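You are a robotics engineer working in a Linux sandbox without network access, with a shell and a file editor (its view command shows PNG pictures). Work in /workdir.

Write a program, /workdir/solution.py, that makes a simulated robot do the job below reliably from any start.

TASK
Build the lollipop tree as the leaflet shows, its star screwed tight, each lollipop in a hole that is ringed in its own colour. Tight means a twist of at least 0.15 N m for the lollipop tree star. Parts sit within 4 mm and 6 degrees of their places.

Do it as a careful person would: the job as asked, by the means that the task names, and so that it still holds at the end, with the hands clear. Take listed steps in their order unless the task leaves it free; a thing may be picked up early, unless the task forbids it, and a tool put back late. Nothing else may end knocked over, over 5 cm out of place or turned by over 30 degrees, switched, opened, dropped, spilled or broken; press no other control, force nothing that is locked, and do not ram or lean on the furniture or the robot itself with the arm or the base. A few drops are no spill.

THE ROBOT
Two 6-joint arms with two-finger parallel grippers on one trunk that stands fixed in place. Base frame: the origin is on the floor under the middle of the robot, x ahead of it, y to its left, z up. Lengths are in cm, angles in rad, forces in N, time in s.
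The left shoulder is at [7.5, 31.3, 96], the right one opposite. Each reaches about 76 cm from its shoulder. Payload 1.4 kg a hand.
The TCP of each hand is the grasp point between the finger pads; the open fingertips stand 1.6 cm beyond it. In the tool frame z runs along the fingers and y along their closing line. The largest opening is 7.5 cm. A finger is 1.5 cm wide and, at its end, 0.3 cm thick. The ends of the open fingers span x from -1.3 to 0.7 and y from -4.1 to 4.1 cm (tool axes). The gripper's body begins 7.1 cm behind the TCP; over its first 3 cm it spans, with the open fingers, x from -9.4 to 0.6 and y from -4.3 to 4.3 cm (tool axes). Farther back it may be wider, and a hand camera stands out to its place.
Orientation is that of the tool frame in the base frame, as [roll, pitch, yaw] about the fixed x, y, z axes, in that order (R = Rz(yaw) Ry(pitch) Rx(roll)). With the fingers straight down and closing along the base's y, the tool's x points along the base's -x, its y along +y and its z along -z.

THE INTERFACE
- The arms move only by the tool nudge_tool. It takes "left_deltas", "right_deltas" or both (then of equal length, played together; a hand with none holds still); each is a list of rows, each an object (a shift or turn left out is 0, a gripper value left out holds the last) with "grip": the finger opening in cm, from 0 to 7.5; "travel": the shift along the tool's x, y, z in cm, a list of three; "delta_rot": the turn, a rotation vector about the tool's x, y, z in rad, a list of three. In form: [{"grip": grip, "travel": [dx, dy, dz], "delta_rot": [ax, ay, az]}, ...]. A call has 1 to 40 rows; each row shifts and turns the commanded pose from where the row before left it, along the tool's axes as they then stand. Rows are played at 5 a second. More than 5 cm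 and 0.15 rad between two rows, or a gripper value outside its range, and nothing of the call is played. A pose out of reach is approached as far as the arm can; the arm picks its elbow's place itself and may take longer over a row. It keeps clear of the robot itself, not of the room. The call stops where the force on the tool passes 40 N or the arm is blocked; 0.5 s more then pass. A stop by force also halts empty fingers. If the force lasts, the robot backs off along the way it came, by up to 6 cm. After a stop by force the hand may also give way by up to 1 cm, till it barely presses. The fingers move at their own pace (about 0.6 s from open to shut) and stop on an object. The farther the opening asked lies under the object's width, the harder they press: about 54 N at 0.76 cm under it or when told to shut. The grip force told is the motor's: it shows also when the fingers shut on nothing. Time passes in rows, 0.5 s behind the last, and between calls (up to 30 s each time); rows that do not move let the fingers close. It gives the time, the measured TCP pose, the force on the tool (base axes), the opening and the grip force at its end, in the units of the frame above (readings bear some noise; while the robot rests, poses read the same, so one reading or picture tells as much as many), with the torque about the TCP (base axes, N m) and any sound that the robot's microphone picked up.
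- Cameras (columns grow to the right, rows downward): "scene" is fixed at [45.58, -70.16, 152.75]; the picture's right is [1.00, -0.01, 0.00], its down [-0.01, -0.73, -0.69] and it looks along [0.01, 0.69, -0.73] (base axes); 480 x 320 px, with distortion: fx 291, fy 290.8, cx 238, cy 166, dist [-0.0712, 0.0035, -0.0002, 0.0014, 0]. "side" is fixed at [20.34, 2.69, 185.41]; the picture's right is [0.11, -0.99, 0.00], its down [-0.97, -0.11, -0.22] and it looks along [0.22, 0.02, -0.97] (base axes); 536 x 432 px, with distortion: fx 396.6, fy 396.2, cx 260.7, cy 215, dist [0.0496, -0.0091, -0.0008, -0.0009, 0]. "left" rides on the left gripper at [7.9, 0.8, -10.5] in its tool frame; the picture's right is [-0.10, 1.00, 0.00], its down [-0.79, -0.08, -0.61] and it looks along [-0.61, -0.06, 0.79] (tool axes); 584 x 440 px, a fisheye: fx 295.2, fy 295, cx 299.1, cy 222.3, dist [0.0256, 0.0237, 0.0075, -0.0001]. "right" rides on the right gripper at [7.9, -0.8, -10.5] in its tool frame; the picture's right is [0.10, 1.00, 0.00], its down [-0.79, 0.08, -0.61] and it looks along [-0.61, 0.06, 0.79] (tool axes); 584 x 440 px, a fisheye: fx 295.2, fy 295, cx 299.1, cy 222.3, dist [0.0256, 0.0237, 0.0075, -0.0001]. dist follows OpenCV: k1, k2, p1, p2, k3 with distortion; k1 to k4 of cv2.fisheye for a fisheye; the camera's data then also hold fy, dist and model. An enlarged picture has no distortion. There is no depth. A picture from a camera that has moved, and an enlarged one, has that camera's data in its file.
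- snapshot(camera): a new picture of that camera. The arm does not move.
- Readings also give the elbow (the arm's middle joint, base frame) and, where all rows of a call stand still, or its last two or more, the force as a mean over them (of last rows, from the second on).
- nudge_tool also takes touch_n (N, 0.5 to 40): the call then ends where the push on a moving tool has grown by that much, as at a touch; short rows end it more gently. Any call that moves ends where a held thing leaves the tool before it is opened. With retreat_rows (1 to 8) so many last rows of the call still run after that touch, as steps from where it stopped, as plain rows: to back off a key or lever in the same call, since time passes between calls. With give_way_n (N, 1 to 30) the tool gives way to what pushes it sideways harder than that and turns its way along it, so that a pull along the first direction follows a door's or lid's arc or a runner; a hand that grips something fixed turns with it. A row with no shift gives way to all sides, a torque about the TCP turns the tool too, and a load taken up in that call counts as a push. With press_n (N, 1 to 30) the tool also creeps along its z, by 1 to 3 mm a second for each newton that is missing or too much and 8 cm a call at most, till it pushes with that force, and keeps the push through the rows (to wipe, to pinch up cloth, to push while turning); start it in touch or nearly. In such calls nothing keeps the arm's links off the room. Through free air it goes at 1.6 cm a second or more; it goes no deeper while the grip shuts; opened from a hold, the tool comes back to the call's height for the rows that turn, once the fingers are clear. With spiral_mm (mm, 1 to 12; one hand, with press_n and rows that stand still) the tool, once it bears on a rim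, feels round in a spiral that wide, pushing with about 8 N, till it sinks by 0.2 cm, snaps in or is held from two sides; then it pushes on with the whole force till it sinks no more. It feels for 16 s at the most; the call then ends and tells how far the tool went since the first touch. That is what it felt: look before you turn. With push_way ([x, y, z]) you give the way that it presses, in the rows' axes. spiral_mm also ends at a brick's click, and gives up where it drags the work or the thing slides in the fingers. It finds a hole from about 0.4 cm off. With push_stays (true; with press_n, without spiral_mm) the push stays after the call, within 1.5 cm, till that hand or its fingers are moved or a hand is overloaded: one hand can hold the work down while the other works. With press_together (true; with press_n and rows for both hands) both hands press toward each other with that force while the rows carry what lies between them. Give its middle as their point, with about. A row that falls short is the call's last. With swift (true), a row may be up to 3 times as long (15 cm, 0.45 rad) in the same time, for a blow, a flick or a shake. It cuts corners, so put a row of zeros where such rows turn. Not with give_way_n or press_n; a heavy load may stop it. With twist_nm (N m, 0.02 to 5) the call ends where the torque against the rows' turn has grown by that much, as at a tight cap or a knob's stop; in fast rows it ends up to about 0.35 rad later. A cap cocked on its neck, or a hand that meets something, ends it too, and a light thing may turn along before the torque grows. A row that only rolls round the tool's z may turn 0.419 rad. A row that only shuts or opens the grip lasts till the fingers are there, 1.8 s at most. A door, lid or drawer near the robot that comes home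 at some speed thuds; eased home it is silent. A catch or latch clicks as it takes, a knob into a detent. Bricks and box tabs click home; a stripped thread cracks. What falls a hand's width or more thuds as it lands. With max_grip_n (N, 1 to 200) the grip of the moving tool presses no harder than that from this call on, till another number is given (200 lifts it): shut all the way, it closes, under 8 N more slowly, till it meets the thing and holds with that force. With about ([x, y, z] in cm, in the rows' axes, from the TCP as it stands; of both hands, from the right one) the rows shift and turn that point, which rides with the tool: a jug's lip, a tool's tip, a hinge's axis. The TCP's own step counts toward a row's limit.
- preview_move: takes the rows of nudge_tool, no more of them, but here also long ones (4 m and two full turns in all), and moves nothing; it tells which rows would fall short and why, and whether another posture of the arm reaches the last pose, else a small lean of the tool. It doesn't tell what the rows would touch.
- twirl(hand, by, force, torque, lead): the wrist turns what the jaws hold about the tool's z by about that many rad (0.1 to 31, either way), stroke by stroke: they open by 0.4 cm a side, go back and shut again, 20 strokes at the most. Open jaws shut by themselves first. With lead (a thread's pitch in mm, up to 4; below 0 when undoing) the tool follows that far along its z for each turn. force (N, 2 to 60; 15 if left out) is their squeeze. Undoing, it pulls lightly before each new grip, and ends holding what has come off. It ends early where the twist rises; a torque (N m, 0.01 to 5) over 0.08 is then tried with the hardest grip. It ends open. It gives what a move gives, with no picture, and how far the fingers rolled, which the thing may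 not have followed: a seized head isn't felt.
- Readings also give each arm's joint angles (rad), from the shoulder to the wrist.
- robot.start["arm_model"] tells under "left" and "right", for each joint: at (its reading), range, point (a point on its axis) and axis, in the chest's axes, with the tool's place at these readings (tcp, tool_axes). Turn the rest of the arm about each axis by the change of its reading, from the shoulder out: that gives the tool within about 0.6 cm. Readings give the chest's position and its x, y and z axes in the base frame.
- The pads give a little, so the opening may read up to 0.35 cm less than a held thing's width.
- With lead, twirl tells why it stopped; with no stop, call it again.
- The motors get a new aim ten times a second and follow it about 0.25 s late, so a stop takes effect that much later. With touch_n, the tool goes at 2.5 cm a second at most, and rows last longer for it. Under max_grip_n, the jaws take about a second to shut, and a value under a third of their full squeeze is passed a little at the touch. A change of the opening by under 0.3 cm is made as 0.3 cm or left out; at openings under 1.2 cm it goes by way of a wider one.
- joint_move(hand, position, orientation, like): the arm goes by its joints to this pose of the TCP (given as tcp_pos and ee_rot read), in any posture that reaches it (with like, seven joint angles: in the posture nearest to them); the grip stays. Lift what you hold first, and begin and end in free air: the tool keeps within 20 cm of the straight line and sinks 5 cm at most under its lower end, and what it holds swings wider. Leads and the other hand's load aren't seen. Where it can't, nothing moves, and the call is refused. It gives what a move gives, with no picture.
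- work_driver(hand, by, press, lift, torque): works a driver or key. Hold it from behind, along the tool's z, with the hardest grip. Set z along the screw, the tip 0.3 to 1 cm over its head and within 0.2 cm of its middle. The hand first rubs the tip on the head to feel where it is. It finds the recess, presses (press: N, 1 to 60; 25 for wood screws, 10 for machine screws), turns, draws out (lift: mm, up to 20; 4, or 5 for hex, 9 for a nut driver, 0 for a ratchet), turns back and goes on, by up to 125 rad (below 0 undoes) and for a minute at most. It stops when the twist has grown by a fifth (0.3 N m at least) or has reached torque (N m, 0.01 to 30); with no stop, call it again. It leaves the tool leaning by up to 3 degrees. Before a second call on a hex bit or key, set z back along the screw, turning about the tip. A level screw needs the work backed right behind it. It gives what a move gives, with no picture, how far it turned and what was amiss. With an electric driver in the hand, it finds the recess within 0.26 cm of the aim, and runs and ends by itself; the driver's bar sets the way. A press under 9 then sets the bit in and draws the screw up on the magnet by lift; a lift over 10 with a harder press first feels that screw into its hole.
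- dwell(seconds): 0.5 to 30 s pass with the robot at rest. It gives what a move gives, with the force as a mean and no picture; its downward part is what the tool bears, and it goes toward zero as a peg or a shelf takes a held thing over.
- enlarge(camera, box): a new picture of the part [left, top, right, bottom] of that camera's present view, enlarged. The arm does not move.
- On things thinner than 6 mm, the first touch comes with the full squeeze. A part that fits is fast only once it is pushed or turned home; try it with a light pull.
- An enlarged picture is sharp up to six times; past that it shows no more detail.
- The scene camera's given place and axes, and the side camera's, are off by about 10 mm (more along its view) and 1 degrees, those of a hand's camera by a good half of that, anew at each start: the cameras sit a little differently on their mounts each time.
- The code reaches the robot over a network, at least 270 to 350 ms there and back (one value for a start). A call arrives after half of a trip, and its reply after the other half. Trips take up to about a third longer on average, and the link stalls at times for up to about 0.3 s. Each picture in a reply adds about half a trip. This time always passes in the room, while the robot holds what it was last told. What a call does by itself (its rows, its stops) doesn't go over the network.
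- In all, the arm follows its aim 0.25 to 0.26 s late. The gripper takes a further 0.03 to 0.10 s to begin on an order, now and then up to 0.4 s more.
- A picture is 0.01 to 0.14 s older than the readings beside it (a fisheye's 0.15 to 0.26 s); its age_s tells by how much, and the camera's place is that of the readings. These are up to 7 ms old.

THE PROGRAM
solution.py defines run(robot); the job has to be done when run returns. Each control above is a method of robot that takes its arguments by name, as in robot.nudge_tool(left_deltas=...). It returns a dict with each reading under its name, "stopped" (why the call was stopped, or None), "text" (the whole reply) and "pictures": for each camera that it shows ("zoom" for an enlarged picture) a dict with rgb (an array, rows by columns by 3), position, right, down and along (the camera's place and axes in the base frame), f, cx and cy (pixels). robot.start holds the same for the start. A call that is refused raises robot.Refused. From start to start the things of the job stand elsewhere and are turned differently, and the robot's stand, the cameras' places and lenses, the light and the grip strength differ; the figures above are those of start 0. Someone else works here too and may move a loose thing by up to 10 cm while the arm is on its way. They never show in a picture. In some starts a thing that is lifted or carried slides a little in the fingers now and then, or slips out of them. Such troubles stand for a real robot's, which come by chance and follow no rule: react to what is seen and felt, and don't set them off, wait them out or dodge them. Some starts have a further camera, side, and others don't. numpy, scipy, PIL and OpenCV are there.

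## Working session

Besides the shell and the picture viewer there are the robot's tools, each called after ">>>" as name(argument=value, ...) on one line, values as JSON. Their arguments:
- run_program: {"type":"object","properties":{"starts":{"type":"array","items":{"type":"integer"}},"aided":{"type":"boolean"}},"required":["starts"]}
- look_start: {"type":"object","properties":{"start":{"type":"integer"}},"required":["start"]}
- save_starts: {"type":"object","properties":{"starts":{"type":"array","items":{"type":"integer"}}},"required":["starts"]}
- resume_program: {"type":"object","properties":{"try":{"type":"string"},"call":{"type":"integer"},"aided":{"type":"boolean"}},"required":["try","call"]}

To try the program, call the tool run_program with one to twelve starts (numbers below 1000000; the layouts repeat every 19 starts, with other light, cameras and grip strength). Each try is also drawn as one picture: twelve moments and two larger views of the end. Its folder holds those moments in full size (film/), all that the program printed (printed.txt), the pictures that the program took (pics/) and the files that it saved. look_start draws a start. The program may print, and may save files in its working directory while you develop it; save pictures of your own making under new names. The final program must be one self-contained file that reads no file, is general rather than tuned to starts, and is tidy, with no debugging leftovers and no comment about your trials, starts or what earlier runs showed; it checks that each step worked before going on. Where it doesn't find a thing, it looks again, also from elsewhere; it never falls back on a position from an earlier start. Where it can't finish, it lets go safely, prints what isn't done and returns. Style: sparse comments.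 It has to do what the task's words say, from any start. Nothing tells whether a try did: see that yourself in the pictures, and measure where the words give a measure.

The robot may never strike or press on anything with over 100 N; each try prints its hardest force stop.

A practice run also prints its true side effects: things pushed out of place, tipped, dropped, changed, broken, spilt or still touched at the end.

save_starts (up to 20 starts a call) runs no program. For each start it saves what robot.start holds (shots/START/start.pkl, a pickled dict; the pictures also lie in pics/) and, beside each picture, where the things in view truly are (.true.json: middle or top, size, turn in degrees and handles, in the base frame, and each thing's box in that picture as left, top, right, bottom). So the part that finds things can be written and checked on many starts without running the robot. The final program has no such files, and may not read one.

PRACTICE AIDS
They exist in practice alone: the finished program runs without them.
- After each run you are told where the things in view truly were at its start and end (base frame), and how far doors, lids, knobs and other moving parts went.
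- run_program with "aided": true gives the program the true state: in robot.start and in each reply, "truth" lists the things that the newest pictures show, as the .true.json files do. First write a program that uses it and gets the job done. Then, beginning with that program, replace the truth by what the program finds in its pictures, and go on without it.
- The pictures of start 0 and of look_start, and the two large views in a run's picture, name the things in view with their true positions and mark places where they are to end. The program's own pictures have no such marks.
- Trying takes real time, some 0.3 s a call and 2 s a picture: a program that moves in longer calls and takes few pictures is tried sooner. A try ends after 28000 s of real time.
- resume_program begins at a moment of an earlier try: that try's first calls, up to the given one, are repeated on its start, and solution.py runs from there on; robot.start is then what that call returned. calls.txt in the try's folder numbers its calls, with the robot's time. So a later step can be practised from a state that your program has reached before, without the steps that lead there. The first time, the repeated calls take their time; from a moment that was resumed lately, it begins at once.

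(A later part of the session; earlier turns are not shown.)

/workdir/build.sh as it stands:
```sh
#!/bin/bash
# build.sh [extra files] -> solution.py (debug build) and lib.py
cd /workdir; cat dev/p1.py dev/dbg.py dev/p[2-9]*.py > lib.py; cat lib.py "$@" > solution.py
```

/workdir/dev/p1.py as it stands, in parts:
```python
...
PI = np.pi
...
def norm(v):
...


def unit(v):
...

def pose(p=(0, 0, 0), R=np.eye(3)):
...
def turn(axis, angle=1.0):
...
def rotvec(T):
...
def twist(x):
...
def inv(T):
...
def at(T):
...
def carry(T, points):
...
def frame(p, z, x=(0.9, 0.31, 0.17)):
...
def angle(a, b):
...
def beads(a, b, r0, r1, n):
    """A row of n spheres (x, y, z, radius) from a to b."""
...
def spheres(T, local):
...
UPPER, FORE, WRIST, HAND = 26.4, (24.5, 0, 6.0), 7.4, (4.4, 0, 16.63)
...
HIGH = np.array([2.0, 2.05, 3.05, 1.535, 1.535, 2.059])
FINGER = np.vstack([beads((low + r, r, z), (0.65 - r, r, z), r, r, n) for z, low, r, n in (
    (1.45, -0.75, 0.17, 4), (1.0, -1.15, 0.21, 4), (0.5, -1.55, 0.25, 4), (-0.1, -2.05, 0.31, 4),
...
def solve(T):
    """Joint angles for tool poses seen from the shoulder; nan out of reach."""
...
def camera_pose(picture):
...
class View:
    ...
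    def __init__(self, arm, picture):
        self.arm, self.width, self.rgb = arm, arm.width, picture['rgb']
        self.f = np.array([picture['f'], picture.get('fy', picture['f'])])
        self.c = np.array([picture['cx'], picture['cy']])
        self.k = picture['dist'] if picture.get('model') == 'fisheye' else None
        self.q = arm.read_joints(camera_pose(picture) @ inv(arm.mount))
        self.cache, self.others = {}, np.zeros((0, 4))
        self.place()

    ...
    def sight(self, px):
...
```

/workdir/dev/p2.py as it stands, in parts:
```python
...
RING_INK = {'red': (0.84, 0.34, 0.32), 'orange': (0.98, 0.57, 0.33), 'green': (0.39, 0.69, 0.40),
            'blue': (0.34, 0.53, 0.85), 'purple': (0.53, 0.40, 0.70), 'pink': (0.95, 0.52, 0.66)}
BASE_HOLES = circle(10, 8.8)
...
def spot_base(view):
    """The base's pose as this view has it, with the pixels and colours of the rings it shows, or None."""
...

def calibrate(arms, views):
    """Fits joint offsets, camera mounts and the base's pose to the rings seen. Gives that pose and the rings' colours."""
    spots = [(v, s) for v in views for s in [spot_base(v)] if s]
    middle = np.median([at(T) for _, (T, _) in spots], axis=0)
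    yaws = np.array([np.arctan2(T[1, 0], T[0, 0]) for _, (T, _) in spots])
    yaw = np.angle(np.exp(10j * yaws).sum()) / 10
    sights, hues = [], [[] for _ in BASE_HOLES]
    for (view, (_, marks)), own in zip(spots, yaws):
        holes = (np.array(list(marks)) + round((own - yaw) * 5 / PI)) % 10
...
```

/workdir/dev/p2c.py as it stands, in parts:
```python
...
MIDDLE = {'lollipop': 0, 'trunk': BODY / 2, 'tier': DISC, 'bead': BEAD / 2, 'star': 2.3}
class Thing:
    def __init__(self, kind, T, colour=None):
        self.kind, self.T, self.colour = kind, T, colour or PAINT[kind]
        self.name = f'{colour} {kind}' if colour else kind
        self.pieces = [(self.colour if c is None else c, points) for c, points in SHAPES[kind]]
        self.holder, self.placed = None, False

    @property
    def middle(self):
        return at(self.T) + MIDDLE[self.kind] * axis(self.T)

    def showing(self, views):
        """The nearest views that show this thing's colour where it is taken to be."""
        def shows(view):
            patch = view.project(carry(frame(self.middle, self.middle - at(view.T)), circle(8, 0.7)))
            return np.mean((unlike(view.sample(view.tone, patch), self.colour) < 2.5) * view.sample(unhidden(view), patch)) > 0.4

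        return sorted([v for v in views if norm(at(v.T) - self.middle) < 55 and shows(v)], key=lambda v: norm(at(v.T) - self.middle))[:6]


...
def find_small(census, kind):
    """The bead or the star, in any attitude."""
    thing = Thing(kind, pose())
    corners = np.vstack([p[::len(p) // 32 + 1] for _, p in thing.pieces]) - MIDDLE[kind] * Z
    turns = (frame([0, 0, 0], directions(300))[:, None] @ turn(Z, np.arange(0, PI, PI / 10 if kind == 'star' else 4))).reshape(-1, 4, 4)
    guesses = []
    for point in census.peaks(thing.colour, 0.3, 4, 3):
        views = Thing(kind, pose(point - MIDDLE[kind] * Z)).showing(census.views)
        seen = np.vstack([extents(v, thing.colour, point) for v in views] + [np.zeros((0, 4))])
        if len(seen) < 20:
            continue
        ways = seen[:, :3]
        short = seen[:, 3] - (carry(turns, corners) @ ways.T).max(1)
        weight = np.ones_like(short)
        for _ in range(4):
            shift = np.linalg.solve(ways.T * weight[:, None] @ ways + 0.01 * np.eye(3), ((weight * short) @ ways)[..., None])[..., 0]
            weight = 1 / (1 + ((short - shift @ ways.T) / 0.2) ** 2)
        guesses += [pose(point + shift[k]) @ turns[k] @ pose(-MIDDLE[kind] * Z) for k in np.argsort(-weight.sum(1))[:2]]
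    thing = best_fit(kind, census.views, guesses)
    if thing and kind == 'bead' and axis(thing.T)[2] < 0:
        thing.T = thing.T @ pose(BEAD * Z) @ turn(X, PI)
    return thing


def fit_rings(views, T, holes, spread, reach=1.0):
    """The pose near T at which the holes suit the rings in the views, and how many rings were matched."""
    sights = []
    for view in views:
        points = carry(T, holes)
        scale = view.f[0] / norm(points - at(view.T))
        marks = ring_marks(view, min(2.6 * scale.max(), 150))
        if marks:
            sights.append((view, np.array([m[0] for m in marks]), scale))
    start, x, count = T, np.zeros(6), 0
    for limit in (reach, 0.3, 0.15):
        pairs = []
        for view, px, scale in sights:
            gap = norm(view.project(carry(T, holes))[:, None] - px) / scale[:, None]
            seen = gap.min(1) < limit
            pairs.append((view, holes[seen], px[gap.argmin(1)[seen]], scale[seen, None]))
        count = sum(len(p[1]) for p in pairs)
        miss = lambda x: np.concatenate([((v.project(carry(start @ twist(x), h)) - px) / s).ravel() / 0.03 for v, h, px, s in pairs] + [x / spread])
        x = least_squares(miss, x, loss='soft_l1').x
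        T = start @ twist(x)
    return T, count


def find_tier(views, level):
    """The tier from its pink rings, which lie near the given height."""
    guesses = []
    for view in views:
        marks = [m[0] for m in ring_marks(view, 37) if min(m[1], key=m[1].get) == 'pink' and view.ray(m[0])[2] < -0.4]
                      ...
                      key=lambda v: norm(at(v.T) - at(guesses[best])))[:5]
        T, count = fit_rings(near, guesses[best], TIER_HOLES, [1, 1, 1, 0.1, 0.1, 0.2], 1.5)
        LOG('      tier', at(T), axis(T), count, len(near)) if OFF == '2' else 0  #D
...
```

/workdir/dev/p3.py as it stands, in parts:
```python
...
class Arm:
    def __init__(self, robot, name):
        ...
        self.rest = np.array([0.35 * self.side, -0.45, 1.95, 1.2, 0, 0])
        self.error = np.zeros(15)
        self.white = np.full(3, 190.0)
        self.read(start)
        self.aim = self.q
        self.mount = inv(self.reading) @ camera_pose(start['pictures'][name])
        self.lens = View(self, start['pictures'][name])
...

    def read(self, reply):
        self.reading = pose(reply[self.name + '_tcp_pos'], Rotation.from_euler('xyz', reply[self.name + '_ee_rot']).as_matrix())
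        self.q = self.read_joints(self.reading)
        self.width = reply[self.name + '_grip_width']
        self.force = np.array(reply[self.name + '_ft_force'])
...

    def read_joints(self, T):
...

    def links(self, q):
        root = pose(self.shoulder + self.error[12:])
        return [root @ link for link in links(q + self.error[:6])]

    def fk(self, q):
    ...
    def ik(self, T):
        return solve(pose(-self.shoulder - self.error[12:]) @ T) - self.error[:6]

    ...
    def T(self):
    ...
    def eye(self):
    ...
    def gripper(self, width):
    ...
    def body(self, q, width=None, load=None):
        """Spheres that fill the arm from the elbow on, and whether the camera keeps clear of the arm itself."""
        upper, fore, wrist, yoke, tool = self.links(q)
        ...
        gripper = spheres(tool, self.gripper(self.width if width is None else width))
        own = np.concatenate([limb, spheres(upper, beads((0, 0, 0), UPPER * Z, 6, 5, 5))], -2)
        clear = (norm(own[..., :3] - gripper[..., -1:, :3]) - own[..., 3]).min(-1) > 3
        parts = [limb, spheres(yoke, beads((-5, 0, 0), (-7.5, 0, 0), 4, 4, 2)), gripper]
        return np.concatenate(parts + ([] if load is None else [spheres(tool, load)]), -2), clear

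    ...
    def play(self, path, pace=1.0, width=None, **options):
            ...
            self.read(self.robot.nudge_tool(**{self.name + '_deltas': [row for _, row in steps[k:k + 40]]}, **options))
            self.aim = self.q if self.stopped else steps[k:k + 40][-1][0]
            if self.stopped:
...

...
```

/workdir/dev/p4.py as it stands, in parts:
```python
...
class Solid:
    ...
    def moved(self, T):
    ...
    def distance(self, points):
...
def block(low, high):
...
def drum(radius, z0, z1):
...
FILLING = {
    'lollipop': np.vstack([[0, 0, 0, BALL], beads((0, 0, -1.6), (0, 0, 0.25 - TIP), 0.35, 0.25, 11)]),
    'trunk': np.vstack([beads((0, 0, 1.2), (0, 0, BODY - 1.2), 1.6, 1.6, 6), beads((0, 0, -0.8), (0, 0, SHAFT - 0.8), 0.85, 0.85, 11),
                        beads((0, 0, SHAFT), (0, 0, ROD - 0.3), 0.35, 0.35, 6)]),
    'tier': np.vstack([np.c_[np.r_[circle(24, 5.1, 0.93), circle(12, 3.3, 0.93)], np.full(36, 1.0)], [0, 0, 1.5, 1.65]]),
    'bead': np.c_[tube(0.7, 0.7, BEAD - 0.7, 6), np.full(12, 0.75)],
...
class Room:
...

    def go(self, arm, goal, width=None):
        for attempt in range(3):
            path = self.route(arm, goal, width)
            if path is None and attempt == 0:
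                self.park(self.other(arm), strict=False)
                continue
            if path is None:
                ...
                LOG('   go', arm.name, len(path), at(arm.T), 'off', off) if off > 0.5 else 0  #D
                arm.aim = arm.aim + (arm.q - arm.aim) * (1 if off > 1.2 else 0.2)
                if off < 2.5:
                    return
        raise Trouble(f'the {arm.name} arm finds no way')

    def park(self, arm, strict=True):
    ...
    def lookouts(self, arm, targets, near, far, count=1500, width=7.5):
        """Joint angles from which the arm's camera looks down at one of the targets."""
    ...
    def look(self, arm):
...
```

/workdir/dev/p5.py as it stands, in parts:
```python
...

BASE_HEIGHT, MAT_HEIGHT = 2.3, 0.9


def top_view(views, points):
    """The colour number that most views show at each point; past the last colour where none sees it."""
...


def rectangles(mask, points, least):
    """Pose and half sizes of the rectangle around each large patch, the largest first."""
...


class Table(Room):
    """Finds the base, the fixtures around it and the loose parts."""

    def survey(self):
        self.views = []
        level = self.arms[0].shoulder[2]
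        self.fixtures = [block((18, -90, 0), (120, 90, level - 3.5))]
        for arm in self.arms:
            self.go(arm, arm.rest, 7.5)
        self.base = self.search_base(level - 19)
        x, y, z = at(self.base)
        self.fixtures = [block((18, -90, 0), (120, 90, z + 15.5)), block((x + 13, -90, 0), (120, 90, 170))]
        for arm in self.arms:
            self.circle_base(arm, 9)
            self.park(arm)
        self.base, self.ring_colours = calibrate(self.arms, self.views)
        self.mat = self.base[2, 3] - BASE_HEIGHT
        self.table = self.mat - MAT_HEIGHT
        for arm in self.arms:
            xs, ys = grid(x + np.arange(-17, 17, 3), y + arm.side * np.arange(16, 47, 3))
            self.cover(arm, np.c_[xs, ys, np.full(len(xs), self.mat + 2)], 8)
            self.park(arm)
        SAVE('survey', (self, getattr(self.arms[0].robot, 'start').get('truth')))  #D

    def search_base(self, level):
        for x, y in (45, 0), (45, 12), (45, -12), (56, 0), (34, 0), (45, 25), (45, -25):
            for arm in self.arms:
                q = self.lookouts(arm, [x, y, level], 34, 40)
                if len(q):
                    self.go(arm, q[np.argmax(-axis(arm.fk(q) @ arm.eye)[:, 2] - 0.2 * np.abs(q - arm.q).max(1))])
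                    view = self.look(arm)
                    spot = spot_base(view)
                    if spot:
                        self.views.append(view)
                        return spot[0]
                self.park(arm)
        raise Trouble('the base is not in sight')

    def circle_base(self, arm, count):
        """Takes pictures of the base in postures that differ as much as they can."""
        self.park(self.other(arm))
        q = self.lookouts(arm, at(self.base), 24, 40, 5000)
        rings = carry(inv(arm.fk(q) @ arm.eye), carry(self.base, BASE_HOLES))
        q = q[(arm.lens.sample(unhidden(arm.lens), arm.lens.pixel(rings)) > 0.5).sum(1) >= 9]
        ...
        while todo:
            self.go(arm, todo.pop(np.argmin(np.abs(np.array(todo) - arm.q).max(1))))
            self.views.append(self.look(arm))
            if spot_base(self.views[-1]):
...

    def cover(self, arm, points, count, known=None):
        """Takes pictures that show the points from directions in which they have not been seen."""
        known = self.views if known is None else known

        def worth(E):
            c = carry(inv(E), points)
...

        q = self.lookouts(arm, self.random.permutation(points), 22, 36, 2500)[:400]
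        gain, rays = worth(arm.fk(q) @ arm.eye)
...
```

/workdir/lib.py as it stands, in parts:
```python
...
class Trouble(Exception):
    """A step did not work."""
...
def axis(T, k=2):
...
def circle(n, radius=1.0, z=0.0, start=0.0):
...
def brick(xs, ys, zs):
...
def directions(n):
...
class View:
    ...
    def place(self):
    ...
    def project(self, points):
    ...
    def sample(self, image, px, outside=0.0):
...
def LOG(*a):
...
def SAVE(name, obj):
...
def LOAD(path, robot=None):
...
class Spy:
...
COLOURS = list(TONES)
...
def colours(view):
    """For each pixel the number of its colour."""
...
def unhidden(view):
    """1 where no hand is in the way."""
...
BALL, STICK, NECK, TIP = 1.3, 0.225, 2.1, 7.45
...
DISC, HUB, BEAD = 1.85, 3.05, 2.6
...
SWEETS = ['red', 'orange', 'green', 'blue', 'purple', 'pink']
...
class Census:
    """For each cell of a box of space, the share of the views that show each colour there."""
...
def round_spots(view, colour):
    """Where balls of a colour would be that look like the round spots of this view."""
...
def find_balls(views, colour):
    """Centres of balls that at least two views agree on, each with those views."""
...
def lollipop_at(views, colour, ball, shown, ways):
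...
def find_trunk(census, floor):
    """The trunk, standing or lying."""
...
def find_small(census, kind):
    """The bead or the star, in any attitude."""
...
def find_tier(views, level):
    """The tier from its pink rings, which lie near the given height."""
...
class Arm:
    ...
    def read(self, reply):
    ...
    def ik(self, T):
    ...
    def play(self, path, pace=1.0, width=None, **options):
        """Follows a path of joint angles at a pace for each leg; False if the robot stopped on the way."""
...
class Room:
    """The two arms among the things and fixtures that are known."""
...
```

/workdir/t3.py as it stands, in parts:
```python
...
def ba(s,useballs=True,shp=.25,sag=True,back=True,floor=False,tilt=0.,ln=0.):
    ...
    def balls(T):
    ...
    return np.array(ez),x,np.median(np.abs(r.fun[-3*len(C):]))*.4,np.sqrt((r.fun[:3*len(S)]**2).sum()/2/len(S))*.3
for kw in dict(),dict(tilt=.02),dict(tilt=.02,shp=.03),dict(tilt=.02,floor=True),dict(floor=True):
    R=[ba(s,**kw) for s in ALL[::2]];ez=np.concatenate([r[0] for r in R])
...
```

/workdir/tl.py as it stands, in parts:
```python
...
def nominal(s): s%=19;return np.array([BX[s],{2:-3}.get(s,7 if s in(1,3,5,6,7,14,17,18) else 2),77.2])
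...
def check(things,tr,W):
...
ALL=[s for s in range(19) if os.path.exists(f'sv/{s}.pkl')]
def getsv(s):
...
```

```bash
cd /workdir && python - <<'E'
s=open('t3.py').read()
s=s[:s.index("for kw in")]+'''SS=ALL[int(sys.argv[1])::2]
for kw in dict(tilt=.02,sag=False,useballs=False),dict(tilt=.02,useballs=False),dict(tilt=.02,sag=False,floor=True),dict(tilt=.02,floor=True):
    R=[ba(s,**kw) for s in SS];ez=np.concatenate([r[0] for r in R])
    print(kw,'z rms',np.sqrt((ez**2).mean()).round(2),'mean',ez.mean().round(2),'max',np.array([np.abs(r[0]).max() for r in R]),'res',np.mean([r[2:] for r in R],0),flush=True)
'''
open('t3.py','w').write(s)
E
export OMP_NUM_THREADS=1 OPENBLAS_NUM_THREADS=1; (python t3.py 0 > o0.txt &  python t3.py 1 > o1.txt; wait); cat o0.txt o1.txt | tr -d "'"
```

```text
{tilt: 0.02, sag: False, useballs: False} z rms 0.25 mean 0.12 max [1.33 0.45 0.27 0.29 0.3  0.21 0.21 0.49 0.19] res [0.18 0.36]
{tilt: 0.02, useballs: False} z rms 0.24 mean 0.14 max [1.06 0.48 0.47 0.27 0.43 0.39 0.21 0.59 0.18] res [0.17 0.31]
{tilt: 0.02, sag: False, floor: True} z rms 0.15 mean 0.08 max [0.78 0.41 0.24 0.23 0.19 0.18 0.19 0.22 0.14] res [0.25 0.39]
{tilt: 0.02, floor: True} z rms 0.14 mean 0.08 max [0.65 0.43 0.29 0.2  0.21 0.2  0.17 0.19 0.13] res [0.23 0.35]
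{tilt: 0.02, sag: False, useballs: False} z rms 0.12 mean 0.06 max [0.35 0.15 0.16 0.31 0.17 0.2  0.19 0.14] res [0.17 0.32]
{tilt: 0.02, useballs: False} z rms 0.14 mean 0.08 max [0.38 0.21 0.13 0.33 0.19 0.41 0.35 0.16] res [0.15 0.29]
{tilt: 0.02, sag: False, floor: True} z rms 0.1 mean 0.07 max [0.21 0.15 0.13 0.28 0.14 0.16 0.15 0.08] res [0.22 0.34]
{tilt: 0.02, floor: True} z rms 0.1 mean 0.07 max [0.23 0.16 0.12 0.28 0.16 0.22 0.16 0.1 ] res [0.21 0.31]
```

```bash
cd /workdir && python - <<'E'
import re
s=open('dev/p1.py').read()
s=s.replace("self.q = arm.read_joints(camera_pose(picture) @ inv(arm.mount))","self.q = arm.read_joints(camera_pose(picture) @ inv(arm.mount)) + arm.slack")
s=s.replace("FINGER = np","BACKLASH = np.array([0.0019, 0, 0, 0, 0.0007, 0.0003])\nFINGER = np")
open('dev/p1.py','w').write(s)

s=open('dev/p2.py').read()
a=s.index('def calibrate')
s=s[:a]+'''def ring_sights(views):
    """The base's rough pose, the rings that each view shows of it, and the rings' colours."""
    spots = [(v, s) for v in views for s in [spot_base(v)] if s]
    yaws = np.array([np.arctan2(T[1, 0], T[0, 0]) for _, (T, _) in spots])
    yaw = np.angle(np.exp(10j * yaws).sum()) / 10
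    sights, hues = [], [[] for _ in BASE_HOLES]
    for (view, (_, marks)), own in zip(spots, yaws):
        for k, (px, hue, _) in marks.items():
            hole = (k + round((own - yaw) * 5 / PI)) % 10
            sights.append((view, hole, view.sight(px)))
            hues[hole].append(list(hue.values())[:5])
    for arm in {view.arm for view in views}:
        arm.white = np.median([m[2] for v, (_, marks) in spots if v.arm is arm for m in marks.values()], axis=0)
    base = pose(np.median([at(T) for _, (T, _) in spots], axis=0)) @ turn(Z, yaw)
    return base, sights, [list(RING_INK)[np.argmin(np.median(h, axis=0))] for h in hues]


def calibrate(arms, base, rings, balls=(), levels=()):
    """Fits the arms' errors and the base's pose, which it returns, to sights of rings and balls.

    A sight is a view, the ring's or ball's number and its place in that camera's frame. Most balls lie at one of the levels."""
    views, number, seen = zip(*rings, *balls)
    number, seen, n = np.array(number), np.array(seen), len(rings)
    q, owner = np.array([v.q for v in views]), np.array([arms.index(v.arm) for v in views])
    member = (number[n:] == np.unique(number[n:])[:, None]) * 1.0
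    prior = np.r_[[0.03] * 6, [0.7] * 3, [0.01] * 3, [0.25] * 3, [0.02] * 2]

    def miss(x):
        E = np.zeros((len(q), 4, 4))
        for k, (arm, error) in enumerate(zip(arms, x[4:].reshape(2, -1))):
            arm.error = error * prior
            E[owner == k] = arm.fk(q[owner == k]) @ arm.eye
        rays = unit((E[:, :3, :3] @ seen[..., None])[..., 0])
        across = np.eye(3) - 0.995 * rays[n:, :, None] * rays[n:, None]
        rough = at(E[n:]) + rays[n:] * norm(seen[n:])[:, None]
        centres = np.linalg.solve(np.tensordot(member, across, 1), np.tensordot(member, across @ rough[..., None], 1))[..., 0]
        points = np.r_[carry(pose(x[:3]) @ turn(Z, x[3]), BASE_HOLES[number[:n]]), member.T @ centres]
        heights = [min(z - x[2] - np.array(levels), key=abs) / 0.06 for z in centres[:, 2]]
        return np.r_[(unit(points - at(E)) - rays).ravel() / 0.001, heights, x[4:]]

    start = np.r_[at(base), rotvec(base)[2], np.ravel([arm.error / prior for arm in arms])]
    x = least_squares(miss, start, loss='soft_l1', f_scale=2).x
    LOG('calibration', len(rings), len(balls), np.sqrt(np.mean(miss(x)[:3 * n] ** 2)), x[:4])  #D
    miss(x)
    return pose(x[:3]) @ turn(Z, x[3])
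'''
open('dev/p2.py','w').write(s)

s=open('dev/p3.py').read()
s=s.replace("""        self.error = np.zeros(15)
""","""        self.error, self.slack, self.motors = np.zeros(17), np.zeros(6), np.zeros(6)
""")
s=s.replace("""        self.aim = self.q
        self.mount""","""        self.aim = self.motors
        self.mount""")
s=s.replace("""        self.q = self.read_joints(self.reading)
""","""        before, self.motors = self.motors, self.read_joints(self.reading)
        self.slack = np.clip(self.slack + before - self.motors, -BACKLASH, BACKLASH)
        self.q = self.motors + self.slack
""")
s=s.replace("""    def links(self, q):
        root = pose(self.shoulder + self.error[12:])
        return [root @ link for link in links(q + self.error[:6])]
""","""    @property
    def root(self):
        return pose(self.shoulder) @ twist(np.r_[self.error[12:], 0])

    def links(self, q):
        return self.root @ np.array(links(q + self.error[:6]))
""")
s=s.replace("solve(pose(-self.shoulder - self.error[12:]) @ T)","solve(inv(self.root) @ T)")
s=s.replace("self.aim = self.q if self.stopped","self.aim = self.motors if self.stopped")
s=s.replace("""        own = np.concatenate([limb, spheres(upper, beads((0, 0, 0), UPPER * Z, 6, 5, 5))], -2)
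        clear = (norm(own[..., :3] - gripper[..., -1:, :3]) - own[..., 3]).min(-1) > 3
""","""        root = spheres(upper, beads((0, 0, -4), UPPER * Z, 7, 5, 6))
        apart = lambda a, b: (norm(a[..., None, :3] - b[..., None, :, :3]) - a[..., None, 3] - b[..., None, :, 3]).min((-1, -2))
        clear = (apart(limb, gripper[..., -1:, :]) > 0.6) & (apart(root, gripper[..., [0, -19, -15, -11, -7, -6, -1], :]) > 4)
""")
open('dev/p3.py','w').write(s)

s=open('dev/p2c.py').read()
s=s.replace("""        guesses += [pose(point + shift[k]) @ turns[k] @ pose(-MIDDLE[kind] * Z) for k in np.argsort(-weight.sum(1))[:2]]
""","""        guesses += [pose(point + shift[k]) @ turns[k] @ pose(-MIDDLE[kind] * Z) for k in np.argsort(-weight.sum(1))[:2]]
        guesses += [pose(point + shift[np.argmax(weight.sum(1))] - BEAD / 2 * Z)] * (kind == 'bead')
""")
s=s.replace("def fit_rings(views, T, holes, spread, reach=1.0):","def fit_rings(views, T, holes, spread, limits=(1.0, 0.3, 0.15)):").replace("for limit in (reach, 0.3, 0.15):","for limit in limits:").replace("[1, 1, 1, 0.1, 0.1, 0.2], 1.5)","[1, 1, 1, 0.1, 0.1, 0.2], (1.5, 0.7, 0.5))")
open('dev/p2c.py','w').write(s)
E
cat > conv.py <<'E'
exec(open('tl.py').read())
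OFF=None
for s in ALL:
    t,tr=LOAD(f'sv/{s}.pkl')
    for a in t.arms: a.error=np.zeros(17);a.slack=np.zeros(6);a.motors=a.q
    last={a:a.rest for a in t.arms}
    for v in t.views:
        q=v.q;v.q=q-BACKLASH*np.sign(q-last[v.arm]);last[v.arm]=q
    SAVE(f'sv/{s}',(t,tr))
E
./build.sh; python conv.py; grep -n "PALM" dev/p1.py
```

```text
122:PALM = np.vstack([beads((-7.9, y, -7), (-0.9, y, -7), 1.85, 1.85, 4) for y in (-3.5, -1.2, 1.2, 3.5)]
129:    return np.vstack([finger, finger * [1, -1, 1, 1], PALM])
```

```bash
cd /workdir && python - <<'E'
s=open('dev/p3.py').read()
s=s.replace("""        clear = (apart(limb, gripper[..., -1:, :]) > 0.6) & (apart(root, gripper[..., [0, -19, -15, -11, -7, -6, -1], :]) > 4)
""","""        camera, bulk = gripper[..., -1:, :], spheres(tool, np.array([[0, 0, 0, 4], [-4.4, 0, -7, 5.5]]))
        clear = (apart(limb, camera) > 0.6) & (apart(root, np.concatenate([camera, bulk], -2)) > 4)
""")
s=s.replace("and whether the camera keeps clear of the arm itself","and whether the hand keeps clear of the arm itself")
open('dev/p3.py','w').write(s)

s=open('dev/p5.py').read()
a=s.index('def top_view');b=s.index('def rectangles')
s=s[:a]+'''def top_view(views, points, ayes, noes, screen=None):
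    """Where the views show the first colours rather than the second, leaving out what the screening spheres hide."""
    vote = np.array([(name in ayes) - (name in noes) for name in COLOURS + ['']], np.float32)
    total = np.zeros(points.shape[:-1], np.float32)
    for view in views:
        image = vote[colours(view).astype(int)] * unhidden(view)
        for ball in [] if screen is None else screen[(screen[:, :3] - at(view.T)) @ axis(view.T) > 5]:
            cv2.circle(image, tuple(view.project(ball[:3]).astype(int).tolist()), int(view.f[0] * (ball[3] + 0.25) / norm(ball[:3] - at(view.T))), 0, -1)
        near = points[..., 2] - view.T[2, 3] < -0.5 * norm(points - at(view.T))
        total[near] += view.sample(image, view.project(points[near])) * (-unit(points[near] - at(view.T))[:, 2] - 0.5)
    return ndimage.uniform_filter(total, 3) > 0.15


def level_grid(T, xs, ys, step):
    x, y = np.meshgrid(np.arange(*xs, step), np.arange(*ys, step), indexing='ij')
    return carry(T, np.stack([x, y, 0 * x], -1))


'''+s[b:]
a=s.index('    def survey');b=s.index('    def search_base')
s=s[:a]+'''    def survey(self):
        self.views = []
        level = self.arms[0].shoulder[2]
        self.fixtures = [block((18, -90, 0), (120, 90, level - 3.5))]
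        for arm in self.arms:
            self.go(arm, arm.rest, 7.5)
        self.base = self.search_base(level - 19)
        self.keep_high(15.5)
        for arm in self.arms:
            self.circle_base(arm, 9)
            self.park(arm)
        self.base, rings, self.ring_colours = ring_sights(self.views)
        self.base = calibrate(self.arms, self.base, rings)
        self.keep_high(13.5)
        for arm in self.arms:
            self.cover(arm, level_grid(self.base @ pose([0, 31 * arm.side, 0]), (-17, 17), (-15, 16), 3).reshape(-1, 3), 8, self.views)
            self.park(arm)
        SAVE('survey', (self, getattr(self.arms[0].robot, 'start').get('truth')))  #D
        self.take_stock(rings)

    def keep_high(self, height):
        x, _, z = at(self.base)
        self.fixtures = [block((18, -90, 0), (120, 90, z + height)), block((x + 13, -90, 0), (120, 90, 170))]

    @property
    def floor(self):
        return self.base[2, 3] - BASE_HEIGHT

    def take_stock(self, rings):
        for view in self.views:
            view.place()
        balls = [b for colour in SWEETS for b in [(colour, *b) for b in find_balls(self.views, colour)] if len(b[2]) > 5]
        sights = [(v, k, carry(inv(v.T), [min(round_spots(v, colour), key=lambda p: angle(p - at(v.T), ball - at(v.T)))])[0])
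                  for k, (colour, ball, shown) in enumerate(balls) for v in shown]
        levels = BALL - BASE_HEIGHT - np.array([0, MAT_HEIGHT])
        self.base = calibrate(self.arms, self.base, rings, sights, levels)
        for view in self.views:
            view.place()
        self.map_table()
        for name in WANTED:
            self.things += self.find(name, self.views)[:WANTED[name]]
        self.map_racks()

    def map_table(self):
        """The mat, the table under it, the leaflet that leans behind it and the corner where the shelf stands."""
        points = level_grid(pose([*self.base[:2, 3], self.floor]), (-30, 30), (-60, 60), 0.4)
        mat = ndimage.binary_opening(top_view(self.views, points, ['mat'], ['table', 'wood', 'white', 'brown']), iterations=2)
        self.mat, self.mat_size = next(rectangles(ndimage.binary_closing(mat, np.ones((3, 25))), points, 500))
        x, y = self.mat_size
        solids = [block((-x, -y, -3), (x, y, 0)), block((-x - 4, -y - 3, -8), (x + 40, y + 50, -MAT_HEIGHT)),
                  block((x + 1.5, -y - 60, -70), (x + 40, -y - 3, 110)), block((x + 24, -y - 60, -70), (x + 40, y + 50, 110))]
        points = level_grid(self.mat @ pose(-MAT_HEIGHT * Z), (x, x + 10), (-y, y), 0.4)
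        for T, (depth, width) in rectangles(top_view(self.views, points, ['white'], ['table', 'wood', 'mat']), points, 40):
            solids.append(block((0, -width - 1, -25), (36, width + 1, 0.5)).moved(inv(self.mat) @ T @ pose(-depth * X) @ turn(Y, -1.1)))
        self.fixtures = [s.moved(self.mat) for s in solids]

    def map_racks(self):
        trunk = np.vstack([np.zeros((0, 4))] + [spheres(t.T, FILLING['trunk']) for t in self.things if t.kind == 'trunk'])
        x, y = self.mat_size - 0.7
        wooden = True
        for height in (0.2, RACK_HEIGHT):
            points = level_grid(self.mat @ pose(height * Z), (-x, x), (-y, y), 0.2)
            wooden &= top_view(self.views, points, ['wood', 'table', 'brown'], ['mat', 'dark', 'steel', 'white'], trunk)
        wooden = ndimage.binary_opening(ndimage.binary_fill_holes(wooden), np.ones((8, 8)))
        for T, half in rectangles(wooden, points, 10):
            self.fixtures.append(block([*-half - 0.1, -RACK_HEIGHT], [*half + 0.1, 0]).moved(T))
            LOG('   rack', at(inv(self.base) @ T), rotvec(inv(self.base) @ T)[2], 2 * half) if OFF == '2' else 0  #D

    def find(self, name, views, around=None):
        """The things of this name that the views show, on the whole table or around a point, the surest first."""
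        x, y = self.mat_size
        corners = carry(self.mat, brick([-x - 6, x + 16], [-y - 5, y + 18], [-1, 10]))
        low, high = corners.min(0), corners.max(0)
        if around is not None:
            low, high = np.maximum(low, around - [16, 16, 20]), np.minimum(high, around + [16, 16, 20])
        if name in SWEETS:
            balls = sorted(find_balls(views, name), key=lambda b: -len(b[1]))
            return [lollipop_at(views, name, ball, shown, self.stick_ways(ball)) for ball, shown in balls
                    if (low - [0, 0, 2] < ball).all() and (ball < high).all() and base_solid(self.base).distance(ball) > 0.7]
        if name == 'tier':
            return [t for t in [find_tier(views, self.floor + DISC)] if t]
        if self.census is None or self.census.views is not views:
            self.census = Census(views, low, high)
        return [t for t in [find_trunk(self.census, self.floor) if name == 'trunk' else find_small(self.census, name)] if t]

    def stick_ways(self, ball):
        ways = directions(4000)
        tips = carry(inv(self.mat), ball + TIP * ways)
        overhang = tips[:, 1] < -self.mat_size[1] - 2
        if ball[2] > self.floor + 5:
            return ways[ways[:, 2] < -0.9]
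        return ways[((tips[:, 2] > -MAT_HEIGHT) | overhang) & (ways[:, 2] < 0.75)]

'''+s[b:]
s=s.replace("BASE_HEIGHT, MAT_HEIGHT = 2.3, 0.9\n","""BASE_HEIGHT, MAT_HEIGHT, RACK_HEIGHT = 2.3, 0.9, 2.3
WANTED = {'trunk': 1, 'tier': 1, 'bead': 1, 'star': 1, 'red': 2, 'orange': 2, 'green': 2, 'blue': 2, 'purple': 2, 'pink': 4}


def base_solid(T):
    return drum(10.5, -BASE_HEIGHT, 0).moved(T)
""")
s=s.replace('''the loose parts."""
''','''the loose parts."""
    census = None
''')
s=s.replace("""    def cover(self, arm, points, count, known=None):
        \"\"\"Takes pictures that show the points from directions in which they have not been seen.\"\"\"
        known = self.views if known is None else known

""","""    def cover(self, arm, points, count, known):
        \"\"\"Adds pictures to the known ones that show the points from new directions.\"\"\"
""")
a=s.index("        q = self.lookouts(arm, self.random.permutation")
s=s[:a]+'''        q = self.lookouts(arm, self.random.permutation(points), 20, 40, 5000)[:400]
        gain, rays = worth(arm.fk(q) @ arm.eye)
        counted = 0
        for _ in range(min(count, len(q))):
            for view in known[counted:]:
                had, ways = worth(view.T)
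                gain = gain * (1 - had * (0.4 + 0.6 * np.exp(-(angle(rays, ways) / 0.4) ** 2)))
            counted = len(known)
            best = np.argmax(gain.sum(1) / (4 + np.abs(q - arm.q).max(1)))
            gain[best] = 0
            if self.reach(arm, q[best], 7.5):
                known.append(self.look(arm))
'''
s=s.replace("""            self.go(arm, todo.pop(np.argmin(np.abs(np.array(todo) - arm.q).max(1))))
""","""            self.reach(arm, todo.pop(np.argmin(np.abs(np.array(todo) - arm.q).max(1))))
""")
s=s.replace("""                if len(q):
                    self.go(arm, q[np.argmax(-axis(arm.fk(q) @ arm.eye)[:, 2] - 0.2 * np.abs(q - arm.q).max(1))])
""","""                if len(q) and self.reach(arm, q[np.argmax(-axis(arm.fk(q) @ arm.eye)[:, 2] - 0.2 * np.abs(q - arm.q).max(1))]):
""")
open('dev/p5.py','w').write(s)

s=open('dev/p4.py').read()
s=s.replace("""    def go(self, arm, goal, width=None):
""","""    def go(self, arm, goal, width=None):
        if not self.reach(arm, goal, width):
            raise Trouble(f'the {arm.name} arm finds no way')

    def reach(self, arm, goal, width=None):
""")
s=s.replace("""                if off < 2.5:
                    return
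        raise Trouble(f'the {arm.name} arm finds no way')
""","""                return off < 2.5
        return False
""")
s=s.replace("arm.aim + (arm.q - arm.aim)","arm.aim + (arm.motors - arm.aim)")
open('dev/p4.py','w').write(s)
E
./build.sh; mkdir -p st; cat > t.py <<'E'
exec(open('tl.py').read())
SS=ALL[int(sys.argv[1])::2] if len(sys.argv)<3 else map(int,sys.argv[2:])
for s in SS:
    t,tr,W=getsv(s);t0=time.time()
    t.base,rings,t.ring_colours=ring_sights(t.views)
    OFF=None;LOG=lambda *a:0;t.base=calibrate(t.arms,t.base,rings);t.take_stock(rings)
    W=t.base@pose(-nominal(s)-[.7,0,0])
    print(s,round(time.time()-t0),len(t.things),len(t.fixtures),'mat',at(inv(t.base)@t.mat),t.mat_size)
    print('  ',' '.join(str(np.r_[at(inv(t.base)@f.T)[:2],2*f.half[:2]].round(1)) for f in sorted(t.fixtures[5:],key=lambda f:round(at(inv(t.base)@f.T)[0]/3)*100+f.T[1,3])))
    check([x for x in t.things if x.kind!='star'],tr,W);t.census=None;SAVE(f'st/{s}',(t,tr))
E
export OMP_NUM_THREADS=1 OPENBLAS_NUM_THREADS=1; (python t.py 0 > o0.txt &  python t.py 1 > o1.txt; wait); cat o0.txt o1.txt | grep -v 'unmatched \[\]' | sed 's/  */ /g'
```

```text
0 48 18 10 mat [-3.52 0.08 -2.3 ] [15.83 42.93]
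 [-10.6 17.9 5.2 5.2] [ 1. -24.5 3. 15.4] [ 1.1 24.6 3. 15.6] [ 8. -27.7 3. 21.8] [ 8.1 27.5 3. 21.4]
 red lollipop [63.44 37.05 75.26] err [-0.06 -0.15 0.36] tilt 90 81 q 0.67 
 blue lollipop [58.86 40.38 77.34] err [-0.74 0.18 1.14] tilt 106 90 q 0.65 
 pink lollipop [ 49.76 -22.45 79.35] err None tilt 4 [] q 0.46 
 pink lollipop [54.48 44.72 76.1 ] err [-0.32 -0.08 0.8 ] tilt 90 90 q 0.52 
2 41 18 10 mat [-3.57 0.02 -2.3 ] [15.81 42.82]
 [-10.6 18. 5.2 5.2] [ 1.1 -24.5 2.8 15.4] [ 2.2 24.5 5.2 15.4] [ 8. -27.6 3. 21.6] [ 7.9 27.5 3. 21.4]
 pink lollipop [ 54.64 -27.75 79.31] err None tilt 4 [] q 0.4 
4 37 18 10 mat [-3.55 0.1 -2.3 ] [15.78 42.83]
 [-10.6 18.1 5.2 5.2] [ 0.9 -24.4 2.8 15.4] [ 1. 24.6 2.8 15.4] [ 7.9 -27.7 2.8 21.6] [ 8. 27.5 2.8 21.2]
 pink lollipop [ 49.35 -22.61 79.53] err None tilt 3 [] q 0.4 
6 39 18 11 mat [-3.52 0.07 -2.3 ] [15.81 42.78]
 [-10.5 17.9 5.2 5.2] [ 1.4 -40.1 4.2 3.6] [ 1.1 -24.6 2.8 15.4] [ 1.2 24.5 3.4 15.6] [ 8.1 -27.5 2.8 21.6] [ 8. 27.9 3. 21.2]
 pink lollipop [ 39.4 -17.6 79.35] err None tilt 2 [] q 0.34 
8 38 18 10 mat [-3.48 0.01 -2.3 ] [15.77 42.83]
 [-10.5 18. 5.2 5.2] [ 1.1 -24.5 3. 15.4] [ 1. 24.7 3. 15.4] [ 8. -27.6 2.8 21.6] [ 8. 27.5 3. 21.4]
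 pink lollipop [ 39.52 -22.61 79.35] err None tilt 1 [] q 0.41 
10 39 18 10 mat [-3.48 -0.06 -2.3 ] [15.77 43.05]
 [-10.6 18. 5.4 5.4] [ 1.1 -24.6 3. 15.4] [ 1. 24.7 3. 15.6] [ 8.1 -27.6 3. 21.4] [ 8. 27.6 3. 21.4]
 pink lollipop [ 48.5 -40.94 75.31] err None tilt 90 [] q 0.75 
14 37 18 10 mat [-3.54 0.03 -2.3 ] [15.8 42.85]
 [-10.5 17.9 5.2 5. ] [ 1. -24.5 3. 15.4] [ 1.2 24.5 3. 15.4] [ 8. -27.6 3. 21.6] [ 8. 27.5 3. 21.4]
 pink lollipop [ 49.5 -17.63 79.29] err None tilt 3 [] q 0.4 
16 34 18 10 mat [-3.6 0.61 -2.3 ] [15.6 43. ]
 [-10.6 18. 5.2 5.2] [ 1.1 -24.5 3. 15.4] [ 0.9 24.6 3. 15.6] [ 8. -27.5 2.8 21.4] [ 7.9 27.6 3. 21.6]
 green lollipop [ 42.55 -36.7 77.51] err [0.25 0.3 1.31] tilt 106 90 q 0.91 
 green lollipop [ 41.91 -37.39 77.42] err None tilt 20 [] q 0.43 
 pink lollipop [ 43.91 -21.71 79.64] err None tilt 19 [] q 0.29 
 unmatched [('green ball lollipop', [42.4, -41.3, 76.2])]
18 35 18 11 mat [-3.6 -3.4 -2.3] [15.93 46.18]
 [-10.6 17.9 5.2 5.2] [ -3.2 -45.9 30.6 6.2] [ 1. -24.5 3. 15.6] [ 1.1 24.5 3. 15.6] [ 8. -27.6 3. 21.4] [ 8.1 27.5 3. 21.6]
 pink lollipop [ 44.56 -17.63 79.59] err None tilt 3 [] q 0.35 
1 48 18 10 mat [-3.6 0.4 -2.3] [15.6 43.2]
 [-10.5 18. 5. 5.2] [ 1.1 -24.5 3. 15.4] [ 1.1 24.6 3. 15.6] [ 8. -27.6 2.8 21.6] [ 8. 27.5 2.8 21.4]
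 pink lollipop [ 46.75 -32.28 76.25] err None tilt 89 [] q 0.8 
3 41 18 10 mat [-3.6 0. -2.3] [15.6 42.8]
 [-10.6 17.9 5.2 5. ] [ 1.1 -24.6 3. 15.6] [ 1. 24.6 2.8 15.6] [ 7. 27.5 4.8 21.4] [ 8. -27.6 2.8 21.6]
 pink lollipop [ 49.44 -17.63 79.41] err None tilt 2 [] q 0.35 
5 41 18 10 mat [-3.59 -0.02 -2.3 ] [15.84 42.77]
 [-10.4 17.9 5.2 5. ] [ 1. -24.5 3. 15.4] [ 1.1 24.4 3. 15.2] [ 8. -27.6 3. 21.6] [ 8. 27.4 2.8 21.2]
 pink lollipop [ 44.41 -17.54 79.35] err None tilt 3 [] q 0.4 
7 37 18 10 mat [-3.6 -0.22 -2.3 ] [15.6 43. ]
 [-10.5 18. 5.2 5. ] [ 1.1 -24.5 3. 15.4] [ 0.8 24.7 3.2 15.8] [ 8.1 -27.6 3. 21.4] [ 8. 27.6 2.8 21.4]
 pink lollipop [ 49.58 -17.67 79.47] err None tilt 3 [] q 0.47 
9 39 18 10 mat [-3.56 -0.31 -2.3 ] [15.82 43.19]
 [-10.5 17.9 5. 4.8] [ 1.1 -24.6 2.8 15.4] [ 1. 24.5 2.8 15.2] [ 8.1 -27.6 2.8 21.4] [ 8. 27.5 2.8 21.2]
 orange lollipop [44.56 26.43 79.32] err [0.16 0.03 0.02] tilt 3 2 q 0.35 
 pink lollipop [ 38.28 -36.96 76.51] err None tilt 90 [] q 0.82 
13 37 18 10 mat [-3.51 0.06 -2.3 ] [15.77 42.75]
 [-10.5 18.1 5.2 5.2] [ 1. -24.6 2.8 15.4] [ 1.1 24.6 2.8 15.4] [ 8. -27.6 2.8 21.4] [ 8. 27.6 2.8 21.4]
 pink lollipop [ 43.46 -38.9 76.31] err None tilt 90 [] q 0.78 
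15 38 18 10 mat [-3.6 -0.19 -2.3 ] [15.6 42.6]
 [-10.4 18. 5.2 5.2] [ 1. -24.6 3. 15.6] [ 0.7 24.6 4. 15.6] [ 8. -27.6 3. 21.6] [ 8. 27.5 3. 21.4]
 pink lollipop [ 52.75 -36.44 76.57] err None tilt 91 [] q 0.79 
17 35 18 10 mat [-3.62 -0.02 -2.3 ] [15.75 42.85]
 [-10.5 18. 5. 5. ] [ 1.1 -24.7 3. 15.6] [ 1. 24.4 2.8 15.4] [ 8. -27.7 2.8 21.6] [ 7.9 27.5 3. 21.2]
 green lollipop [ 56.84 -40.47 72.58] err [-2.46 -2.17 0.08] tilt 37 32 q 0.28 
 pink lollipop [ 44.62 -17.63 79.58] err None tilt 3 [] q 0.41 
```

```bash
cd /workdir && cat > dev/e4.py <<'E'
def run(robot):
    robot=Spy(robot);t=Room(robot);a=t.arms[0];t.fixtures=[block((18,-90,0),(120,90,92))]
    T=pose([50,20,99])@turn(Z,-.2)@turn(Y,PI-.7);q0=a.ik(T);LOG(q0);t.go(a,q0)
    out=[]
    def rec(tag): out.append((tag,robot.clock,a.aim.copy(),a.motors.copy(),a.force.copy()))
    rec('go')
    for k in range(5): a.read(robot.dwell(seconds=.5*(k+1)));rec('dwell')
    for st,n in (.001,6),(.003,3):
        for d in [1]*n+[-1]*2*n+[1]*n:
            a.play([a.aim+d*st]);rec(f'step{st}')
    rng=np.random.default_rng(1)
    for k in range(8):
        g=q0+rng.normal(0,.01,6)
        a.play([g+x*.002*np.ones(6) for x in (6,6,-5,-5,4,4,-3,-3,2,2,-1,-1,0)]);rec('dither')
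    for k in range(8):
        g=pose(rng.normal(0,.2,3))@T
        a.play([a.ik(pose(2*Z)@g),a.ik(pose(2*Z)@g)],.3);a.play([a.ik(g)],.05);rec('down')
    SAVE('out',out)
E
./build.sh dev/e4.py
```

```text
(no output)
```

>>> run_program(starts=[3,4])

```text
start 3: the program ran to its end; ended at 112 s after 66 calls; force stops 0; side effects: none; picture: runs/017_start3/film.png
truly, at the start (base frame, cm): lollipop tree trunk middle [33.9, 25.9, 82.9], turned -30.0 degrees; lollipop tree upper tier middle [34.9, 42.2, 76.4], turned 60.0 degrees; lollipop tree bead middle [38.0, -11.0, 76.2], turned -90.0 degrees; red ball lollipop middle [57.3, 46.8, 76.2], turned -114.0 degrees; orange ball lollipop middle [56.6, -17.4, 79.3], turned -90.0 degrees; green ball lollipop middle [44.3, -32.2, 76.2], turned 90.0 degrees; blue ball lollipop middle [42.7, 27.3, 76.2], turned 25.0 degrees; purple ball lollipop middle [56.6, -23.4, 79.3], turned -90.0 degrees; red ball lollipop middle [59.4, 26.6, 76.2], turned 18.0 degrees; orange ball lollipop middle [53.2, 39.0, 76.2], turned 10.0 degrees; green ball lollipop middle [59.5, -32.9, 76.2], turned -15.0 degrees; blue ball lollipop middle [56.6, 31.4, 79.3], turned -90.0 degrees; purple ball lollipop middle [47.3, 51.3, 76.2], turned -50.0 degrees; pink ball lollipop middle [49.6, -11.5, 79.3], turned -90.0 degrees; pink ball lollipop middle [46.8, 42.5, 76.2], turned 72.0 degrees; pink ball lollipop middle [56.4, -11.4, 79.3], turned -90.0 degrees
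truly, at the end (base frame, cm): lollipop tree trunk middle [33.9, 25.9, 82.9], turned -30.0 degrees; lollipop tree upper tier middle [34.9, 42.2, 76.4], turned 60.0 degrees; lollipop tree bead middle [38.0, -11.0, 76.2], turned -90.0 degrees; red ball lollipop middle [57.3, 46.8, 76.2], turned -114.0 degrees; orange ball lollipop middle [56.6, -17.4, 79.3], turned -90.0 degrees; green ball lollipop middle [44.3, -32.2, 76.2], turned 90.0 degrees; blue ball lollipop middle [42.7, 27.3, 76.2], turned 25.0 degrees; purple ball lollipop middle [56.6, -23.4, 79.3], turned -90.0 degrees; red ball lollipop middle [59.4, 26.6, 76.2], turned 18.0 degrees; orange ball lollipop middle [53.2, 39.0, 76.2], turned 10.0 degrees; green ball lollipop middle [59.5, -32.9, 76.2], turned -15.0 degrees; blue ball lollipop middle [56.6, 31.4, 79.3], turned -90.0 degrees; purple ball lollipop middle [47.3, 51.3, 76.2], turned -50.0 degrees; pink ball lollipop middle [49.6, -11.5, 79.3], turned -90.0 degrees; pink ball lollipop middle [46.8, 42.5, 76.2], turned 72.0 degrees; pink ball lollipop middle [56.4, -11.4, 79.3], turned -90.0 degrees

start 4: the program ran to its end; ended at 114 s after 66 calls; force stops 0; side effects: none; picture: runs/017_start4/film.png
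truly, at the start (base frame, cm): lollipop tree trunk middle [38.0, 20.0, 83.0], turned -90.0 degrees; lollipop tree upper tier middle [36.7, 30.1, 76.4], turned 99.0 degrees; lollipop tree bead middle [38.0, -16.0, 76.2], turned -90.0 degrees; red ball lollipop middle [70.7, 32.7, 74.9], turned 162.0 degrees; orange ball lollipop middle [56.6, -22.4, 79.3], turned -90.0 degrees; green ball lollipop middle [49.4, -28.6, 79.3], turned -90.0 degrees; blue ball lollipop middle [60.5, 43.4, 75.3], turned 99.0 degrees; purple ball lollipop middle [54.7, -39.7, 76.2], turned -109.0 degrees; red ball lollipop middle [61.2, 24.0, 75.3], turned 131.0 degrees; orange ball lollipop middle [41.6, 43.4, 75.3], turned -160.0 degrees; green ball lollipop middle [60.8, -39.1, 76.2], turned -118.0 degrees; blue ball lollipop middle [56.6, 26.4, 79.3], turned -90.0 degrees; purple ball lollipop middle [47.5, 40.8, 76.2], turned 49.0 degrees; pink ball lollipop middle [49.6, -16.5, 79.3], turned -90.0 degrees; pink ball lollipop middle [53.9, 44.7, 76.2], turned -24.0 degrees; pink ball lollipop middle [56.4, -16.4, 79.3], turned -90.0 degrees
truly, at the end (base frame, cm): lollipop tree trunk middle [38.0, 20.0, 83.0], turned -90.0 degrees; lollipop tree upper tier middle [36.7, 30.1, 76.4], turned 99.0 degrees; lollipop tree bead middle [38.0, -16.0, 76.2], turned -90.0 degrees; red ball lollipop middle [70.7, 32.7, 74.9], turned 162.0 degrees; orange ball lollipop middle [56.6, -22.4, 79.3], turned -90.0 degrees; green ball lollipop middle [49.4, -28.6, 79.3], turned -90.0 degrees; blue ball lollipop middle [60.5, 43.4, 75.3], turned 99.0 degrees; purple ball lollipop middle [54.7, -39.7, 76.2], turned -109.0 degrees; red ball lollipop middle [61.2, 24.0, 75.3], turned 131.0 degrees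; orange ball lollipop middle [41.6, 43.4, 75.3], turned -160.0 degrees; green ball lollipop middle [60.8, -39.1, 76.2], turned -118.0 degrees; blue ball lollipop middle [56.6, 26.4, 79.3], turned -90.0 degrees; purple ball lollipop middle [47.5, 40.8, 76.2], turned 49.0 degrees; pink ball lollipop middle [49.6, -16.5, 79.3], turned -90.0 degrees; pink ball lollipop middle [53.9, 44.7, 76.2], turned -24.0 degrees; pink ball lollipop middle [56.4, -16.4, 79.3], turned -90.0 degrees
```

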